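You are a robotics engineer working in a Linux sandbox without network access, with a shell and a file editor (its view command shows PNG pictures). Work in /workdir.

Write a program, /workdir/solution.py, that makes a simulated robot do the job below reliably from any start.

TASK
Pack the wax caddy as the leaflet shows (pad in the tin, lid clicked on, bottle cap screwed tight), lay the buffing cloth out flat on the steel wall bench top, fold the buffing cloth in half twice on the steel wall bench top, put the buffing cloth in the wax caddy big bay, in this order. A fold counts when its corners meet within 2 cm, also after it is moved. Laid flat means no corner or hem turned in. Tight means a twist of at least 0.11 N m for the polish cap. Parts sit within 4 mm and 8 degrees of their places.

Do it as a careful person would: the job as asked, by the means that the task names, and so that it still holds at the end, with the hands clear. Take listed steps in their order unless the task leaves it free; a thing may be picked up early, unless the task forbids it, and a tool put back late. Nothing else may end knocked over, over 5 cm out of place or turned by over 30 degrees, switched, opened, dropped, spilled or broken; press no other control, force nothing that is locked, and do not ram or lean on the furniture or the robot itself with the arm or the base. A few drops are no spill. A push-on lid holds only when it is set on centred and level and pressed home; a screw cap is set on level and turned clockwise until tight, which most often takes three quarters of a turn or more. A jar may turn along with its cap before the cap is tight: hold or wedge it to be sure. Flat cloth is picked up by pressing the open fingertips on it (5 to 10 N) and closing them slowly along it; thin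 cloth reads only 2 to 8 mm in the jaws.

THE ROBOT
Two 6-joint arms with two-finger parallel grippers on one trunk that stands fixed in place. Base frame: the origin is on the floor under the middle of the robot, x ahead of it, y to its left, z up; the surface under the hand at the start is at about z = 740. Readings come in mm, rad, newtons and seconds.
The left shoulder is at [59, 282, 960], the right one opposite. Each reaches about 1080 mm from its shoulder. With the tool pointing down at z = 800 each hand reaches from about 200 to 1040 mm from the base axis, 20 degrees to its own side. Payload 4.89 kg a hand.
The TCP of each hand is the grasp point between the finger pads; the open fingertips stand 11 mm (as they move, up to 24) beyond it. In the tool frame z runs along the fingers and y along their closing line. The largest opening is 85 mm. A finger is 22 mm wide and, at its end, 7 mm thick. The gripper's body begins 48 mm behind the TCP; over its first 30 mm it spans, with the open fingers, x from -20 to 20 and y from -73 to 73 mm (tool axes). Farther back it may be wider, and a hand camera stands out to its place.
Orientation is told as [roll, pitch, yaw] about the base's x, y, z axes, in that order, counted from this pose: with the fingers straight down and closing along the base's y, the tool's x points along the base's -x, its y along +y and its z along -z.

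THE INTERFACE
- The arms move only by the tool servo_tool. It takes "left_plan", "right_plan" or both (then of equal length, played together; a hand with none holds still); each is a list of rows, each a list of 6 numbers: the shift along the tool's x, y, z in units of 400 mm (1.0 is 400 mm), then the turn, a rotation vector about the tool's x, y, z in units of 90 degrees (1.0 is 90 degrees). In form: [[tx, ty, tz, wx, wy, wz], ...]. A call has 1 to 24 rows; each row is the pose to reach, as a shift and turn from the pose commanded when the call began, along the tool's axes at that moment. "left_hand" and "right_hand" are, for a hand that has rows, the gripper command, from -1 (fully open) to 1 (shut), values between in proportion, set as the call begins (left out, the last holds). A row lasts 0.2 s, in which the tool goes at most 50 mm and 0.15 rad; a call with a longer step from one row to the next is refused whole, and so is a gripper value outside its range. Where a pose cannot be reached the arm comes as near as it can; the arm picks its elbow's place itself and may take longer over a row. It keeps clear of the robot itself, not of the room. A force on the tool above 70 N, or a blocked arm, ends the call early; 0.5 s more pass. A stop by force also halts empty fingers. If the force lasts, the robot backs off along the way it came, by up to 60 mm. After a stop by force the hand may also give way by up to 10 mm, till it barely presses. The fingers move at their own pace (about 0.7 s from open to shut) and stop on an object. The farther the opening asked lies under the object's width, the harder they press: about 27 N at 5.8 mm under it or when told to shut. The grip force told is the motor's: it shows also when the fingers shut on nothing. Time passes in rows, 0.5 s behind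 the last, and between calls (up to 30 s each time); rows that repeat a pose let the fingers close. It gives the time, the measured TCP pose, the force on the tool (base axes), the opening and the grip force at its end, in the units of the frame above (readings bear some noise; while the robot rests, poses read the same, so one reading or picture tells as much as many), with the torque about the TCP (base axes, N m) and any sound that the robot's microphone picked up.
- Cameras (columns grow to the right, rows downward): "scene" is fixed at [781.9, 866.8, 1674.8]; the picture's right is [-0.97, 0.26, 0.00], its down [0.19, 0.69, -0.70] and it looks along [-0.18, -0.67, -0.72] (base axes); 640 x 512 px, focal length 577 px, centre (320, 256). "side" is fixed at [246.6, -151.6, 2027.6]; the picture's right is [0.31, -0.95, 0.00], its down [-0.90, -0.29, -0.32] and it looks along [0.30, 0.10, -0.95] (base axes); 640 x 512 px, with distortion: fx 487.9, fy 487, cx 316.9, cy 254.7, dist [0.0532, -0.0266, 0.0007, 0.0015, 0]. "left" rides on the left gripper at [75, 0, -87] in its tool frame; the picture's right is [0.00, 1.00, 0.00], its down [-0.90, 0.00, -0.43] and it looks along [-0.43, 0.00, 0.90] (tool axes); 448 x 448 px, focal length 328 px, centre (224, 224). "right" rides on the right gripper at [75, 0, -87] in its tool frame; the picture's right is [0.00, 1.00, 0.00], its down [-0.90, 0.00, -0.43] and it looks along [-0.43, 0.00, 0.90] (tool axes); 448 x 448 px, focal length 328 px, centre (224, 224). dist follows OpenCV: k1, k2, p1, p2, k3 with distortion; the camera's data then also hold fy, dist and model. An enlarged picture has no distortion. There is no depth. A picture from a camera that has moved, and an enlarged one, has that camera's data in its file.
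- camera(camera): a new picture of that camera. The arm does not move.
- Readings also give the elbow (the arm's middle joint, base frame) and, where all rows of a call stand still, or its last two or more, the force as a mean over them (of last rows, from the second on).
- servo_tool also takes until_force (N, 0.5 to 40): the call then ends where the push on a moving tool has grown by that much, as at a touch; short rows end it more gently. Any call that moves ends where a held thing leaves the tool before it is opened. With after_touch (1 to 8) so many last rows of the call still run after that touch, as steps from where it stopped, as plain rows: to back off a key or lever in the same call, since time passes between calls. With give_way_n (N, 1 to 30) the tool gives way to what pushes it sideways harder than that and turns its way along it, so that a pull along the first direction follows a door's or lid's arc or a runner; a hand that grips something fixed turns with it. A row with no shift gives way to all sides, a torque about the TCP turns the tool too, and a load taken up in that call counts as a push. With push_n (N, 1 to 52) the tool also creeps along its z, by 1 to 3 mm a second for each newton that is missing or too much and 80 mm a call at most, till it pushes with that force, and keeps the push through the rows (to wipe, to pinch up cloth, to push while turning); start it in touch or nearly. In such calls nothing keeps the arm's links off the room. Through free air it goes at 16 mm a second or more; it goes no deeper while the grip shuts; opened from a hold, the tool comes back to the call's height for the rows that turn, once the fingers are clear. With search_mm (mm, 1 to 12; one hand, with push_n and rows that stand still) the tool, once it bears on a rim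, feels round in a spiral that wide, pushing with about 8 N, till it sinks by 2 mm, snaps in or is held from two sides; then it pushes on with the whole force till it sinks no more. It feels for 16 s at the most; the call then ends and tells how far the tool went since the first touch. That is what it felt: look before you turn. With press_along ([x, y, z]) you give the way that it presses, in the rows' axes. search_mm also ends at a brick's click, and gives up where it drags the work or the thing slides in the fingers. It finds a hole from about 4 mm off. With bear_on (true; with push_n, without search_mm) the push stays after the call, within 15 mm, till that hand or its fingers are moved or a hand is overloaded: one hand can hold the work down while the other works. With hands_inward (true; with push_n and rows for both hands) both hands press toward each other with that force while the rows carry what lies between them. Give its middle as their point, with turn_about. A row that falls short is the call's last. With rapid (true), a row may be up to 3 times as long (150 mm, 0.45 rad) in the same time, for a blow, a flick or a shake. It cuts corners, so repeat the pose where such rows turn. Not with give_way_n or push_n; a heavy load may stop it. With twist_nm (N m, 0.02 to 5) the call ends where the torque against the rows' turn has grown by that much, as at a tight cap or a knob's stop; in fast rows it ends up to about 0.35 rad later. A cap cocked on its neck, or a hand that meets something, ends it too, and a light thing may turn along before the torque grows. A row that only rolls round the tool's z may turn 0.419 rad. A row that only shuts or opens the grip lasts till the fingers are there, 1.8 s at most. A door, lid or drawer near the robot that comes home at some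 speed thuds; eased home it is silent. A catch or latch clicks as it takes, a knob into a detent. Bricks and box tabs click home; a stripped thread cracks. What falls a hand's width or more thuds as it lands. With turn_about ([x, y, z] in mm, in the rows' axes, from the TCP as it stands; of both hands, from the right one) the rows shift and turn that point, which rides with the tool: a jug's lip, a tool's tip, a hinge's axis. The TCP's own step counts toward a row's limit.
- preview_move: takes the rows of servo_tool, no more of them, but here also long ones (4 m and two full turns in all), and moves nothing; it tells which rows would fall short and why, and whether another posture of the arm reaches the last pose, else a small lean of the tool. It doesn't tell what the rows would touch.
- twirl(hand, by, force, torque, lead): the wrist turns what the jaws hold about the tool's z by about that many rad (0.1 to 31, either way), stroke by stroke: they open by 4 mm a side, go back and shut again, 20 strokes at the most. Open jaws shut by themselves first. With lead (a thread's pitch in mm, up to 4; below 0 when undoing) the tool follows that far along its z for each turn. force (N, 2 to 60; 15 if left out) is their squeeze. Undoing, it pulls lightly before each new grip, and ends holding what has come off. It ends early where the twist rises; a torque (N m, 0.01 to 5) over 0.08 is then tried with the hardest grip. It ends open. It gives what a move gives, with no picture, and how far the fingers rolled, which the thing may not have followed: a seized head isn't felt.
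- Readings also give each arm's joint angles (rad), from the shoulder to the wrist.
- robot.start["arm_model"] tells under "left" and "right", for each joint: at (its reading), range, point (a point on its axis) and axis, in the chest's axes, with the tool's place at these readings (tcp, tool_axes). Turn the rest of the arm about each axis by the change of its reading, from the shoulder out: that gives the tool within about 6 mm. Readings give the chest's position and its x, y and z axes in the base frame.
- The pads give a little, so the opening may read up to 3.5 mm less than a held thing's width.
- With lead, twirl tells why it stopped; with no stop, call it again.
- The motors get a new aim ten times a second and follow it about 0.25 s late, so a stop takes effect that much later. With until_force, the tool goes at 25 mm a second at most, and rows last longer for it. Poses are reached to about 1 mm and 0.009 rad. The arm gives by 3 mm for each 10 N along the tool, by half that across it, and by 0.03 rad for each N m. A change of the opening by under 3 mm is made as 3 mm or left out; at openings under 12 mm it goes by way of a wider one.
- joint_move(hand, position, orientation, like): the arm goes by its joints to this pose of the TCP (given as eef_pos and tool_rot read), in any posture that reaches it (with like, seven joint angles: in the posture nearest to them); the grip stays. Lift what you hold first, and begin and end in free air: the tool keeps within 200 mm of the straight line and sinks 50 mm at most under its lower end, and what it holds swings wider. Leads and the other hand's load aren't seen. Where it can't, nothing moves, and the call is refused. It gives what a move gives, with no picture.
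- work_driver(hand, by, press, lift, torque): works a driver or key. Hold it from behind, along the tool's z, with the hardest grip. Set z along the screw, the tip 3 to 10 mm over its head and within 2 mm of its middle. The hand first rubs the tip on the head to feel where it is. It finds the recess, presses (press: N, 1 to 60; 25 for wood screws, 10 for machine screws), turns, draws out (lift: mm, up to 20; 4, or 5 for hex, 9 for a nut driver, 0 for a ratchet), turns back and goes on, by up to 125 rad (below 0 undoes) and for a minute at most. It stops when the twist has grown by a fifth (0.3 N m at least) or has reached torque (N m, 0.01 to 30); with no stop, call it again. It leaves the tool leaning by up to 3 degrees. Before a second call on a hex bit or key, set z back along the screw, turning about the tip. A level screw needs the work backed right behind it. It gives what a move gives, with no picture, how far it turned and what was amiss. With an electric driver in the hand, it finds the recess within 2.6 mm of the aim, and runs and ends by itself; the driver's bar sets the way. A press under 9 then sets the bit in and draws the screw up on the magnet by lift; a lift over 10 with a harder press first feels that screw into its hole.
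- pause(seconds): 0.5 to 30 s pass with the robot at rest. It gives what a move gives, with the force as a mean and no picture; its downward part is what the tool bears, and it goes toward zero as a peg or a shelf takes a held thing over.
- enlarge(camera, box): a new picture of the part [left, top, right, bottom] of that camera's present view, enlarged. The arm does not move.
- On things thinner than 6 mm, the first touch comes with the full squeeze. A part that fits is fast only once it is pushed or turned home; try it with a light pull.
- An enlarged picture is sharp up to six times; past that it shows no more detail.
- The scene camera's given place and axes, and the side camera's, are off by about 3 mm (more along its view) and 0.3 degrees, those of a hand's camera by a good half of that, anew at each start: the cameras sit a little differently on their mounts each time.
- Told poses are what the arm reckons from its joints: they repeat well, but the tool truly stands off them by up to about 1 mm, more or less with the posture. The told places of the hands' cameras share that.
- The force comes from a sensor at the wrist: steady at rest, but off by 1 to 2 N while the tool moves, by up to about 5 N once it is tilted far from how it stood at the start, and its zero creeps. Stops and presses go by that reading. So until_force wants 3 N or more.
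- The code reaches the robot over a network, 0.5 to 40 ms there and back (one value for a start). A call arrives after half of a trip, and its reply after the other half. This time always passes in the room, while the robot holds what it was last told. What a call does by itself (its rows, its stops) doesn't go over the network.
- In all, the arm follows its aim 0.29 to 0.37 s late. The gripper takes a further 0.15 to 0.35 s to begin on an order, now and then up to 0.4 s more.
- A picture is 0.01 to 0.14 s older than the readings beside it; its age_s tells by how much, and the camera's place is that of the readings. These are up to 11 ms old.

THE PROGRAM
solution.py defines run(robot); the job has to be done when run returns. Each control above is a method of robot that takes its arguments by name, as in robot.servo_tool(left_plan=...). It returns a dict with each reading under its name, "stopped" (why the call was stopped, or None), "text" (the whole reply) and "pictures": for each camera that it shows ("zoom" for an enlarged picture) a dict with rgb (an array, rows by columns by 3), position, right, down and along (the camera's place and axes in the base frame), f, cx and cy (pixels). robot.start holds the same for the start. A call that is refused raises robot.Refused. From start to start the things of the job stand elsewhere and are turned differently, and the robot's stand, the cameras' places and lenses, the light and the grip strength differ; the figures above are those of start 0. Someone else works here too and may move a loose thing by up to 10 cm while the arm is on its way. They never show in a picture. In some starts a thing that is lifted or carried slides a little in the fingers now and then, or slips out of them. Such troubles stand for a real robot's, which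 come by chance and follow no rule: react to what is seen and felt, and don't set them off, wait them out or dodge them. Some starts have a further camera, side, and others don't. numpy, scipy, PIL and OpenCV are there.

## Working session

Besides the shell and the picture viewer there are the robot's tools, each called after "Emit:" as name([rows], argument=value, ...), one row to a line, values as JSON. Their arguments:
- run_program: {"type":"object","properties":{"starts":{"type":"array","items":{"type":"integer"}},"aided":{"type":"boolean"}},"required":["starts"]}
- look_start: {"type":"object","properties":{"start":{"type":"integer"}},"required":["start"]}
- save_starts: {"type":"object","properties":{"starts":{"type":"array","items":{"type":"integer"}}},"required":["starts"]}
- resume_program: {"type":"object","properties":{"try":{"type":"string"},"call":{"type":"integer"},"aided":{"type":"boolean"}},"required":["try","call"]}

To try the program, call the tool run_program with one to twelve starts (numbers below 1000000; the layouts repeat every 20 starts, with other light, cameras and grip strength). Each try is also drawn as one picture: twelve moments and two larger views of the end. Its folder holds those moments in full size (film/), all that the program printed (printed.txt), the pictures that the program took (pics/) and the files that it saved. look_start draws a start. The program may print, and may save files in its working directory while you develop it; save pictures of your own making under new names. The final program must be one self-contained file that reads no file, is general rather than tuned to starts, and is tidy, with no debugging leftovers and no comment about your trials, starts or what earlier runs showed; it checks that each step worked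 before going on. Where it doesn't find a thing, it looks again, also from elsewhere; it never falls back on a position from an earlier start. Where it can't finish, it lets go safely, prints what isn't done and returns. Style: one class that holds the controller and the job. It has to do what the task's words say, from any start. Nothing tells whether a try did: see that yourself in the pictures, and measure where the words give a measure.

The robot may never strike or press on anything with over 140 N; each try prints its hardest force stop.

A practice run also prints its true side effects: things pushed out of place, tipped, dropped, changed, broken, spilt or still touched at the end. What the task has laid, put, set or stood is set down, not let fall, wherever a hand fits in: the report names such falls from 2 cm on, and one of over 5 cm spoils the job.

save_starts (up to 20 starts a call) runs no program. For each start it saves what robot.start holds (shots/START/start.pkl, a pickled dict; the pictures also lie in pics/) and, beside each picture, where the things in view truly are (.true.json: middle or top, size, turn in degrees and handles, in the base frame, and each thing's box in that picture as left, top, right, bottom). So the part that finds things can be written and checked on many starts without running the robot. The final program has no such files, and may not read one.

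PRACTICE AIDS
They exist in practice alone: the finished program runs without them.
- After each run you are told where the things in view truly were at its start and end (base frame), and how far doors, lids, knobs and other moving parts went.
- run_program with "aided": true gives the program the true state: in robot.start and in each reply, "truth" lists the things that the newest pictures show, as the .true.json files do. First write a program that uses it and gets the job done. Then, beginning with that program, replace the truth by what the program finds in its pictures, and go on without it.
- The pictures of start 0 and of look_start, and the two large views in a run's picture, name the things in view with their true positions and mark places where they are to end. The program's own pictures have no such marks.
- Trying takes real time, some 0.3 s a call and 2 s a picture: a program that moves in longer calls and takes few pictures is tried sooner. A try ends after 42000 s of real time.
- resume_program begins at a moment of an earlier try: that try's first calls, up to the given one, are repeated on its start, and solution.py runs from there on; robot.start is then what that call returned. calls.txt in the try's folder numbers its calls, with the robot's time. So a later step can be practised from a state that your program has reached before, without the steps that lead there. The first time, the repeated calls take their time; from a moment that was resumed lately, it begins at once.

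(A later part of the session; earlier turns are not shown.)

View /workdir/m1.png

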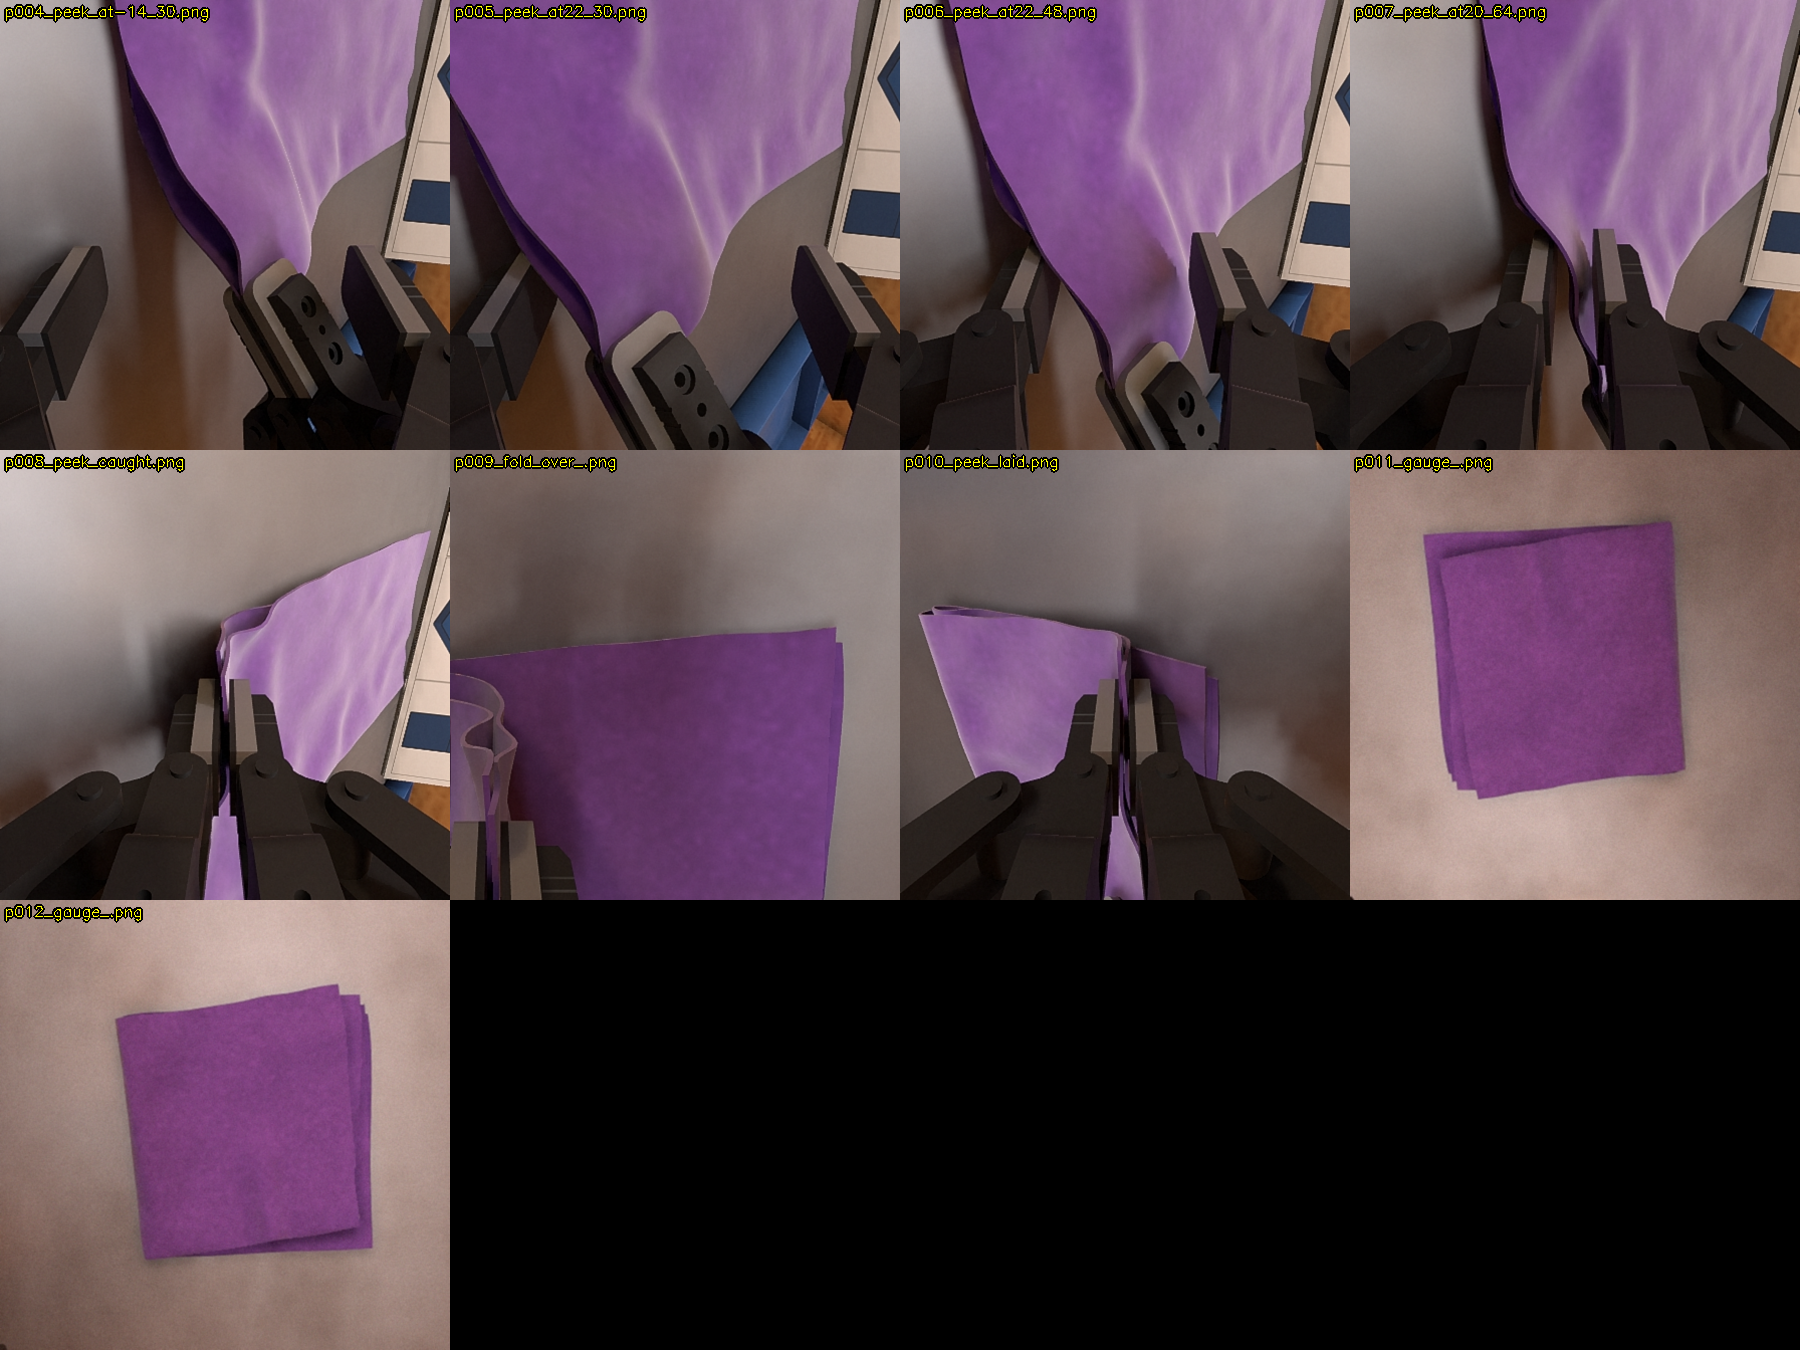

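```bash
cd /workdir && wc -l src/*.py && cat src/00_head.py src/10_motion.py
```

```text
   59 src/00_head.py
  189 src/10_motion.py
   81 src/20_camera.py
  157 src/30_scene.py
  285 src/40_pack.py
  134 src/50_outline.py
  257 src/60_cloth.py
  160 src/70_fold.py
   29 src/90_main.py
   76 src/dev.py
 1427 total
from collections import namedtuple

import cv2
import numpy as np
from scipy import ndimage
from scipy.optimize import least_squares
from scipy.spatial.transform import Rotation

HANDS = ("left", "right")
OTHER = {"left": "right", "right": "left"}
SIDE = {"left": 1, "right": -1}
ARM_BASE = {"left": np.array([60.0, 420.0]), "right": np.array([60.0, -420.0])}
PARKED = {"left": (400.0, 540.0), "right": (400.0, -390.0)}
SHOULDER = 960.0
REACH = 800.0
DOWN = np.diag([-1.0, 1.0, -1.0])
LENS = np.array([75.0, 0.0, -87.0])
TABLE = 740.0
QUARTER = np.pi / 2

# bite: how high over its foot the fingertips take a part. well, mouth, seat: where it goes,
# the height at which its foot enters and the height at which it rests. yaw: of the hand there.
Part = namedtuple("Part", "width height bite well mouth seat yaw")
PARTS = {
    "tin": Part(56, 38, 21, "big well", 760, 744, 0.8),
    "pad": Part(44, 16, 6.5, "big well", 782, 778, 0.8),
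    "lid": Part(58, 24, 8, "big well", 782, 775.5, 0.8),
    "bottle": Part(38, 89, 40, "middle well", 760, 744, -QUARTER),
    "cap": Part(25, 17, 4, "middle well", 833, 827, 2.55),
    "brush": Part(27, 76, 32, "small well", 760, 744, -QUARTER),
}
# What a thing shows from above: a circle's radius, the colour in it, and its depth under the top.
CIRCLES = {
    "tin": (26, "yellow", 0), "pad": (21.7, "orange", 0), "filled tin": (26, "orange", 0), "lid": (28.5, "dark", 0),
    "bottle": (18.6, "white", 19), "cap": (12.3, "green", 0), "brush": (12.7, "dark", 6),
    "big well": (29, "bluish", 0), "middle well": (20.2, "bluish", 0), "small well": (14.2, "bluish", 0),
}
# Places in the caddy, from its middle, along its long side and to the left of that.
CADDY = {"big well": (110, 67), "middle well": (110, -10.5), "small well": (110, -75), "bay": (-39, 0)}

EDGE = 401.0  # from the middle of the bay to the near edge of the bench

CLOTH = 297.0
DIAGONALS = np.array([[1, 1], [-1, 1], [-1, -1], [1, -1]]) / np.sqrt(2)
PINCH = 36.0
# The jaws read less than the first with one ply of cloth in them, and more than the second with four.
TWO_PLIES = (2.15, 3.35)
STEEP = 0.87
ROUNDS = 30
# A point of the cloth's outline. legs: the ways along the outline from it, anticlockwise and clockwise.
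Corner = namedtuple("Corner", "xy legs inward index doubt")
Tip = namedtuple("Tip", "xy blunt height")
# Where a hand can pinch the outline. onward: the way along it toward the other hand.
Hold = namedtuple("Hold", "xy onward doubt at_corner")


class Unfinished(Exception):
    """A step could not be done."""


class WaxKitJob:
    """Controller and job. A pose is [x, y, z, roll, pitch, yaw] in the base frame (mm, rad)."""

    def __init__(self, robot):
        self.robot = robot
        self.state = dict(robot.start)
        self.loose = {}
        self.packed = []
        self.caddy = {}
        self.leaflet = None
        self.cloth = None
        self.work = None
        self.rounds = 0
        self.lens_error = {hand: np.zeros(2) for hand in HANDS}

    # ------------------------------------------------------------------ readings

    def note(self, reply):
        self.state.update(reply)
        return reply

    def pose(self, hand):
        """The measured pose, its yaw counted within the range of the last joint."""
        roll, pitch, yaw = self.state[hand + "_tool_rot"]
        joints = self.state[hand + "_joint angles"]
        roughly = SIDE[hand] * (joints[-1] - joints[0])
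        return np.array([*self.state[hand + "_eef_pos"], roll, pitch, roughly + self.wrap(yaw - roughly)])

    def fingertips(self, hand):
        pose = self.pose(hand)
        return pose[:3] + self.tip(0) * self.axes(pose)[:, 2]

    def force(self, hand):
        return np.array(self.state[hand + "_contact_force"])

    def opening(self, hand):
        return self.state[hand + "_opening"]

    # ------------------------------------------------------------------ geometry

    @staticmethod
    def wrap(angle, period=2 * np.pi):
        return (angle + period / 2) % period - period / 2

    @staticmethod
    def unit(vector):
        return np.asarray(vector, float) / max(np.linalg.norm(vector), 1e-9)

    @staticmethod
    def turned(vectors, angle):
        return np.asarray(vectors, float) @ [[np.cos(angle), np.sin(angle)], [-np.sin(angle), np.cos(angle)]]

    @staticmethod
    def bearing(vector):
        return np.arctan2(vector[1], vector[0])

    @staticmethod
    def axes(pose):
        return Rotation.from_euler("xyz", pose[3:]).as_matrix() @ DOWN

    @staticmethod
    def at(xy, z, yaw):
        return np.array([xy[0], xy[1], z, 0.0, 0.0, yaw])

    @staticmethod
    def tip(opening):
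        """How far the fingertips stand beyond the TCP at this opening."""
        return 24.3 - 57.15 + np.sqrt(57.15 ** 2 - (opening / 2 - 6) ** 2)

    @staticmethod
    def heading(hand, xy):
        """The yaw at which the last joint is in the middle of its range when the hand is at xy."""
        ray = np.asarray(xy[:2]) - ARM_BASE[hand]
        return np.arctan2(ray[1], ray[0]) + SIDE[hand] * np.arcsin(min(1.0, 134 / np.linalg.norm(ray)))

    @staticmethod
    def stretch(hand, xy):
        return np.linalg.norm(np.asarray(xy[:2]) - ARM_BASE[hand])

    def span(self, hand, pose):
        """How far the end of the forearm is from the shoulder in this pose; the straight arm spans 817 mm."""
        fingers = self.axes(pose)[:, 2]
        wrist = pose[:3] - 242 * fingers
        across = np.array([*self.turned([0, 1], self.heading(hand, wrist)), 0])
        arm = wrist - 100 * self.unit(np.cross(fingers, across)) - [*ARM_BASE[hand], SHOULDER]
        return np.linalg.norm(arm - (arm @ across) * across)

    def reachable(self, hand, pose):
        """The pose, drawn toward the arm's base if it lies too far out."""
        pose = np.array(pose, float)
        while self.span(hand, pose) > 800:
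            pose[:2] += 3 * self.unit(ARM_BASE[hand] - pose[:2])
        return pose

    # -------------------------------------------------------------------- motion

    def play(self, tracks, grips=None, slips=3, **options):
        """Runs equally long lists of poses, one for each hand that moves; goes on after so many slips from a hand."""
        for hand, width in (grips or {}).items():
            options[hand + "_hand"] = float(np.clip(1 - width / 42.5, -1, 1))
        done, total = 0, len(next(iter(tracks.values())))
        while True:
            starts = {hand: self.pose(hand) for hand in tracks}
            count = min(24, total - done)
            while count > 1 and any(abs(t[done + count - 1][5] - starts[h][5]) > 3.0 for h, t in tracks.items()):
                count -= 1
            for hand, track in tracks.items():
                back = self.axes(starts[hand]).T
                options[hand + "_plan"] = [
                    [*map(float, back @ (pose[:3] - starts[hand][:3]) / 400),
                     *map(float, Rotation.from_matrix(back @ self.axes(pose)).as_rotvec() / QUARTER)]
                    for pose in track[done:done + count]]
            reply = self.note(self.robot.servo_tool(**options))
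            if slips and "left the tool" in (reply["stopped"] or ""):
                self.say("slip stop")  # dev
                slips -= 1
                done += int(np.argmin(sum(np.linalg.norm((np.array(track[done:done + count]) - self.pose(hand))[:, :3], axis=1)
                                          for hand, track in tracks.items())))
            elif done + count == total or reply["stopped"]:
                return reply
            else:
                done += count
            tracks = self.bridged(tracks, done, options.get("rapid", False))
            total = len(next(iter(tracks.values())))

    def bridged(self, tracks, done, rapid):
        """The tracks with rows added where a hand lags too far behind its next row."""
        rows = self.between({h: self.pose(h) for h in tracks}, {h: t[done] for h, t in tracks.items()},
                            140 if rapid else 48, 0.42 if rapid else 0.14)
        return {hand: track[:done] + rows[hand] + track[done + 1:] for hand, track in tracks.items()}

    @staticmethod
    def between(starts, ends, step, turn):
        count = max(max(np.linalg.norm((ends[h] - starts[h])[:3]) / step,
                        np.linalg.norm((ends[h] - starts[h])[3:]) / turn) for h in starts)
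        count = max(1, int(np.ceil(count)))
        return {h: list(np.linspace(starts[h], ends[h], count + 1)[1:]) for h in starts}

    def follow(self, paths, step=45.0, turn=0.14, hold=0, grips=None, **options):
        """Moves one or both hands through their waypoints in straight lines."""
        tracks = {hand: [] for hand in paths}
        last = {hand: self.pose(hand) for hand in paths}
        for index in range(max(map(len, paths.values()))):
            ends = {hand: self.reachable(hand, path[min(index, len(path) - 1)]) for hand, path in paths.items()}
            for hand, rows in self.between(last, ends, step, turn).items():
                tracks[hand] += rows
            last = ends
        return self.play({h: t + [t[-1]] * hold for h, t in tracks.items()}, grips, **options)

    def move(self, hand, *poses, grip=None, **options):
        return self.follow({hand: poses}, grips=None if grip is None else {hand: grip}, **options)

    def fly(self, paths, grips=None):
        """A brisk move of empty hands through free air."""
        return self.follow(paths, step=90.0, turn=0.36, hold=1, grips=grips, rapid=True)

    def stand(self, grips, rows=1, **options):
        """Sets the grip of hands that stand still."""
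        return self.play({hand: [self.pose(hand)] * rows for hand in grips}, grips, **options)

    def raised(self, hand, z):
        pose = self.pose(hand)
        pose[2] = max(pose[2], z)
        return pose

    def detour(self, hand, goal, z):
        """Waypoints up to height z, round the leaflet and on to the goal."""
        start = self.raised(hand, z)
        over = np.array([*goal[:2], max(z, goal[2]), *goal[3:]])
        way = [start, over, goal]
        if self.leaflet is not None and abs(start[1] - goal[1]) > 30:
            front, (right, left) = self.leaflet[:, 0].min() - 75, self.leaflet[:, 1]
            if min(start[1], goal[1]) < left + 100 and max(start[1], goal[1]) > right - 100:
                way[1:1] = [np.array([min(pose[0], front), *pose[1:]]) for pose in (start, over)]
        kept = [self.pose(hand)]
        for pose in way[:-1]:
            if min(np.abs(pose - other).max() for other in (kept[-1], goal)) > 3:
                kept.append(pose)
        return kept[1:] + [goal]

    def travel(self, hand, goal, grip=None):
        """Takes an empty hand over everything that stands on the bench."""
        self.fly({hand: self.detour(hand, goal, 890)}, None if grip is None else {hand: grip})

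    def park(self, hand):
        goal = self.at(PARKED[hand], 1040, 0.0)
        if np.linalg.norm((self.pose(hand) - goal)[:3]) > 20:
            self.travel(hand, goal)
```

```bash
cd /workdir && cat src/60_cloth.py
```

```text
    # --------------------------------------------------------- handling the cloth

    def leaning(self, xy, z, yaw, forward=(0, 0), lean=0.0):
        """The pose with the shut fingertips at xy and z and the hand leaning forward over them."""
        turn = Rotation.from_rotvec([-lean * forward[1], lean * forward[0], 0]) * Rotation.from_euler("z", yaw)
        roll, pitch, about = turn.as_euler("xyz")
        return np.array([*([*xy, z] + turn.apply([0, 0, self.tip(0)])), roll, pitch, yaw + self.wrap(about - yaw)])

    def abreast(self, way, width, **options):
        """Moves both hands, so far apart, through steps of (middle, z, turn of their line, yaws to it, lean)."""
        return self.follow(
            {hand: [self.leaning(middle + self.turned([0, SIDE[hand] * width / 2], turn), z, turn + yaws[index], *lean)
                    for middle, z, turn, yaws, *lean in way] for index, hand in enumerate(HANDS)}, **options)

    @staticmethod
    def elbow_room(turn):
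        """How near the hands may come to each other when their line is turned so far from the y axis."""
        return 132 + 70 * np.sin(turn) ** 2

    def awkward(self, hand, xy, yaw):
        """By how much (mm) a hand on the bench there would overreach or crowd what stands near."""
        gap = np.maximum(*self.gaps(self.leaning(xy, TABLE, yaw), 40, self.obstacles("cloth"))).min()
        return (3 * max(0, self.stretch(hand, xy) - REACH - 40) + max(0, 230 - xy[0]) + 3 * max(0, 5 - gap)
                + 200 * max(0, abs(yaw - self.heading(hand, xy)) - 2.8))

    def touch(self, spots, opening, push):
        """Presses the open fingertips on the cloth at {hand: (xy, yaw)}; False if a hand does not get there."""
        grips = dict.fromkeys(spots, opening)
        hover = {hand: self.at(xy, 830, yaw) for hand, (xy, yaw) in spots.items()}
        self.fly({hand: self.detour(hand, pose, 900) for hand, pose in hover.items()}, grips)
        if any(np.linalg.norm((self.pose(hand) - pose)[:3]) > 8 for hand, pose in hover.items()):
            self.say("blocked")  # dev
            return False
        self.follow({hand: [self.at(xy, TABLE + 4 + self.tip(opening), yaw)] for hand, (xy, yaw) in spots.items()},
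                    step=25)
        self.stand(grips, rows=3, push_n=push)
        return True

    def lift_off(self, hands):
        self.follow({hand: [self.raised(hand, 830)] for hand in hands}, step=25)

    def holds_cloth(self, *hands):
        return all(1.3 < self.opening(hand) < 20 for hand in hands)

    def pinch(self, spots, trials, slack=None, thickest=20):
        """Pinches the cloth up at the spots, the hands first pushing it together by slack, and tries the hold by
        lifting it to these heights; False, with the hands clear, if one of them has nothing or too much."""
        self.log("spots", {h: (xy.round(), round(float(np.degrees(y)))) for h, (xy, y) in spots.items()})  # dev
        if not self.touch(spots, PINCH, 7):
            return False
        if slack is not None:
            self.follow({hand: [self.pose(hand) - [*(SIDE[hand] * slack / 2), 0, 0, 0, 0]] for hand in HANDS},
                        step=6, push_n=7)
        self.stand(dict.fromkeys(spots, 0), rows=2, push_n=7)
        self.say("shut", spots)  # dev
        pressing = {hand: self.pose(hand) for hand in spots}
        for height in trials:
            self.follow({hand: [pose + [0, 0, height, 0, 0, 0]] for hand, pose in pressing.items()}, step=20, hold=2)
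            self.say("trial", spots)  # dev
            if not self.holds_cloth(*spots) or max(map(self.opening, spots)) > thickest:
                self.follow({hand: [pose + [0, 0, 3, 0, 0, 0]] for hand, pose in pressing.items()}, step=20)
                self.unpinch(spots)
                return False
        return True

    def unpinch(self, hands):
        """Opens the pressing fingertips, which smooths out what they gathered, and lifts them off."""
        self.stand(dict.fromkeys(hands, PINCH + 6), rows=3, push_n=5)
        self.lift_off(hands)

    # ---------------------------------------------------------------- laying flat

    def trail(self, hand, body):
        """Hangs the cloth from one hand and lays it down by drawing it over the bench; body: where it lay."""
        start = self.pose(hand)

        def plan(forward):
            yaw = start[5] + self.wrap(self.bearing(-forward) - self.bearing(body))
            ends = self.work - 260 * forward, self.work + 230 * forward
            return 20 * abs(yaw - start[5]) + sum(self.awkward(hand, xy, yaw) for xy in ends), yaw, forward, *ends
        _, yaw, forward, first, last = min(map(plan, DIAGONALS), key=lambda option: option[0])
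        self.move(hand, self.raised(hand, 860), *self.detour(hand, self.at(first, 1174, yaw), 1174), step=40, hold=3)
        self.move(hand, *(self.leaning(first + run * forward, TABLE + z, yaw)
                          for run, z in ((140, 375), (268, 300), (365, 195), (420, 120))), step=148, rapid=True)
        self.move(hand, self.leaning(last, TABLE + 35, yaw), self.leaning(last - 20 * forward, TABLE + 3, yaw), step=20)
        self.say("trailed %s" % forward, [hand])  # dev
        self.unpinch([hand])

    def hoist(self, corner, inset, thickest):
        """Shakes the cloth out by one corner; False if that is not caught."""
        holds = [(corner.xy + self.turned([inset, 12 * sense], self.bearing(leg)), self.bearing(leg) + half)
                 for sense, leg in zip((1, -1), corner.legs) for half in (QUARTER, -QUARTER)]
        hand, xy, yaw = min(((hand, xy, self.wrap(yaw)) for hand in HANDS for xy, yaw in holds),
                            key=lambda hold: self.stretch(*hold[:2]) + 10 * self.awkward(*hold) + 10 * abs(hold[2]))
        self.park(OTHER[hand])
        if not self.pinch({hand: (xy, yaw)}, (25, 60), thickest=thickest):
            return False
        self.trail(hand, corner.inward)
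        return True

    def holds_along(self, corners, heights, sense, inset):
        """The holds from which the other hand is reached anticlockwise (sense 1) or clockwise (-1)."""
        holds = []
        for corner in corners:
            onward = corner.legs[sense < 0]
            holds.append(Hold(corner.xy + self.turned([inset, 12 * sense], self.bearing(onward)), onward, corner.doubt, True))
        for index in range(0, len(self.cloth), 12):
            behind, ahead = self.cloth.take([index - 20 * sense, index + 20 * sense], 0, mode="wrap")
            onward = self.unit(ahead - behind)
            doubt = 3 + self.bulk(heights, index) + (40 - np.linalg.norm(ahead - behind)) / 2
            holds.append(Hold((ahead + behind) / 2 + self.turned(12 * onward, sense * QUARTER), onward, doubt, False))
        border = self.cloth.astype(np.float32)
        return [hold._replace(doubt=hold.doubt + sum(
            max(0, 4 - cv2.pointPolygonTest(border, tuple(hold.xy + finger * hold.onward), True)) / 3 for finger in (-21, 21)))
            for hold in holds]

    @staticmethod
    def repeats(xy, tried):
        """What speaks against a spot near those that were tried in vain."""
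        return 1.5 * sum(np.linalg.norm(xy - other) < 30 for other in tried)

    def pairing(self, left, right, tried):
        """How poor two holds are as the ends of one hem, and the hands' spots there."""
        across = left.xy - right.xy
        turn, width = self.wrap(self.bearing(across) - QUARTER), np.linalg.norm(across)
        whole = left.at_corner and right.at_corner
        sure = max(left.doubt, right.doubt) < 2.5
        cost = (3 * max(0, abs(turn) - 1.3) + max(0, self.elbow_room(turn) + 22 - width) / 4
                + 3.5 * (width > CLOTH - 45) + (0 if whole else abs(width - 225) / 70))
        spots = {}
        for hand, hold in zip(HANDS, (left, right)):
            twist = self.wrap(self.bearing(hold.onward) + SIDE[hand] * QUARTER - turn)
            spots[hand] = hold.xy, turn + twist
            cost += hold.doubt + (0.8 if sure else 2.2) * abs(twist) + self.repeats(hold.xy, tried)
        return cost, spots

    def best_hem(self, corners, heights, inset, tried):
        """The cost and the spots of the best hold for two hands, and the side (x) on which the cloth lies of them."""
        holds = {sense: self.holds_along(corners, heights, sense, inset) for sense in (1, -1)}
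        pairs = [(*self.pairing(left, right, tried), side) for side in (1, -1)
                 for left in holds[side] for right in holds[-side] if left.at_corner or right.at_corner]
        pairs = [(cost + sum(self.awkward(hand, *spot) for hand, spot in spots.items()) / 8, spots, side)
                 for cost, spots, side in sorted(pairs, key=lambda pair: pair[0])[:200]]
        return min(pairs, key=lambda pair: pair[0] + 1.2 * (pair[2] > 0))

    def take_hem(self, spots, thickest):
        """Pinches the cloth at both spots, lifts it and draws it taut; gives the width, or None if it is lost."""
        across = spots["left"][0] - spots["right"][0]
        turn = self.wrap(self.bearing(across) - QUARTER)
        slack = min(PINCH, np.linalg.norm(across) - self.elbow_room(turn))
        if not self.pinch(spots, (25, 70), slack * self.unit(across) if slack > 5 else None, thickest):
            return None
        left, right = (self.pose(hand) for hand in HANDS)
        middle, twists = (left + right)[:2] / 2, np.array([left[5], right[5]]) - turn
        way = [(middle + (self.work - middle) * done, z, turn * (1 - done), twists * (1 - done))
               for done, z in ((0, 1036), (0.33, 1066), (0.67, 1066), (1, 1066))]
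        self.abreast(way, max(self.elbow_room(turn), 0.95 * np.linalg.norm((left - right)[:2])), step=40)
        self.say("lifted")  # dev
        if self.holds_cloth(*HANDS) and self.pose("left")[2] > 1050:
            self.abreast(way[-1:], 380, step=5, until_force=3)
            width = np.linalg.norm((self.pose("left") - self.pose("right"))[:2]) - 8
            self.say("taut %.0f" % (width + 8))  # dev
            if self.holds_cloth(*HANDS):
                return width
        hand = "left" if self.holds_cloth("left") else "right"
        self.stand({OTHER[hand]: 40})
        self.park(OTHER[hand])
        self.trail(hand, self.work - self.pose(hand)[:2])
        return None

    def spread(self, width, side, over_edge):
        """Lays the hanging cloth down so that it trails behind the held hem on this side (x).

        A brisk pull makes the lower hem land trailing; drawn up over the bench's edge, it is unrolled from below."""
        def way(*steps):
            return [(self.work + (side * x, 0), TABLE + z, 0, (0, 0)) for x, z in steps]
        if over_edge:
            edge = self.work[0] - self.caddy["bay"][0] + EDGE
            steps = (-70, 300), (50, 295), (50, 160), (-30, 175), (-130, 220), (-200, 200), (-330, 45)
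            self.abreast(way(*((edge + x, z) for x, z in steps)), width, step=30)
        else:
            tall = 0.78 if width > 260 else 1
            self.abreast(way((195, 312 * tall)), width, step=35, hold=3)
            steps = (53, 280), (-67, 195), (-132, 115), (-162, 70)
            self.abreast(way(*((x, z * tall) for x, z in steps)), width, step=148, rapid=True)
        self.say("drawn")  # dev
        self.abreast(way((-200, 26)), width, step=20)
        self.abreast(way((-192, 1)), width - 16, step=10)
        self.stand(dict.fromkeys(HANDS, 40), rows=3, push_n=5)
        self.follow({hand: [self.pose(hand) + [0, SIDE[hand] * 28, 0, 0, 0, 0]] for hand in HANDS}, step=6, push_n=5)
        self.lift_off(HANDS)

    def haul(self, side):
        """Draws the cloth along by its two corners on this side (x), which pulls out its wrinkles."""
        ways = {hand: np.array([side, SIDE[hand]]) for hand in HANDS}
        spots = {hand: (self.cloth[(self.cloth @ way).argmax()] - 20 * way, 0.0) for hand, way in ways.items()}
        room = min(80, min(185 - side * (xy[0] - self.work[0]) for xy, _ in spots.values()))
        apart = np.clip((CLOTH - 36 - np.linalg.norm(spots["left"][0] - spots["right"][0])) / 2, 3, 15)
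        if room > 20 and self.touch(spots, 10, 5):
            self.follow({hand: [self.pose(hand) + [side * room, apart * SIDE[hand], 0, 0, 0, 0]] for hand in HANDS},
                        step=12, push_n=5)
            self.lift_off(HANDS)

    def iron(self, corner):
        """Strokes a raised corner flat from within, while the other hand holds the cloth down."""
        middle = self.cloth.mean(0)
        outward = self.unit(corner - middle)
        hand, yaw = "left" if outward[1] > 0 else "right", self.wrap(self.bearing(outward) - QUARTER, np.pi)
        if self.touch({hand: (corner - 50 * outward, yaw), OTHER[hand]: (middle - 70 * outward, 0.0)}, 10, 4):
            self.stand({OTHER[hand]: 10}, rows=3, push_n=14, bear_on=True)
            self.move(hand, self.at(corner - 4 * outward, self.pose(hand)[2], yaw), step=5, push_n=4)
            self.stand({hand: 10}, rows=8, push_n=15)
            self.say("ironed")  # dev
            self.lift_off(HANDS)

    def flatten(self):
        """Works the cloth by its free corners till it is seen to lie flat."""
        around, tried, hauls, ironed, stubborn = self.cloth.mean(0), [], [], 0, False
        while self.rounds < ROUNDS:
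            self.rounds += 1
            heights = self.view_cloth(around)
            corners, tips, around = self.corners(heights), list(self.tips(heights)), self.cloth.mean(0)
            self.viewed(corners)  # dev
            ear = max(tips, key=lambda tip: tip.height + 2.5 * tip.blunt)
            self.lies_flat(tips) if self.share() > 0.95 and ear.height + 2.5 * ear.blunt > self.EAR and ironed < 2 else 0  # dev
            if self.share() > 0.95 and ear.height + 2.5 * ear.blunt > self.EAR and ironed < 2:
                self.log("IRON", ear.xy)  # dev
                self.iron(ear.xy)
                ironed += 1
            elif self.lies_flat(tips):
                return
            elif self.share() > 0.72 and (len(hauls) == 2 or hauls and not any(tip.blunt for tip in tips)):
                self.log("HAUL")  # dev
                self.haul(hauls.pop())
            elif corners:
                inset, thickest = (30, 35, 26)[len(tried) // 2 % 3], TWO_PLIES[1] if len(tried) < 6 else 20
                cost, spots, side = self.best_hem(corners, heights, inset, tried)
                self.log("pair %.1f" % cost, side)  # dev
                hauls, ironed = [], 0
                if cost > 13:
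                    corner = min(corners, key=lambda corner: corner.doubt + self.repeats(corner.xy, tried))
                    self.log("HOIST", corner.xy, round(corner.doubt, 1))  # dev
                    tried += [corner.xy] * 2
                    if self.hoist(corner, inset, thickest):
                        around, tried = self.work, []
                    continue
                self.log("SPREAD")  # dev
                tried += [xy for xy, _ in spots.values()]
                width = self.take_hem(spots, thickest)
                if width:
                    whole = 180 < width < 235
                    self.log("EDGE" if whole and side < 0 and stubborn else "FLING")  # dev
                    self.spread(width, side, whole and side < 0 and stubborn)
                    around, tried, hauls = self.work, [], [-side, side] if whole else []
                    stubborn = stubborn or whole
        raise Unfinished("the cloth could not be laid flat")
```

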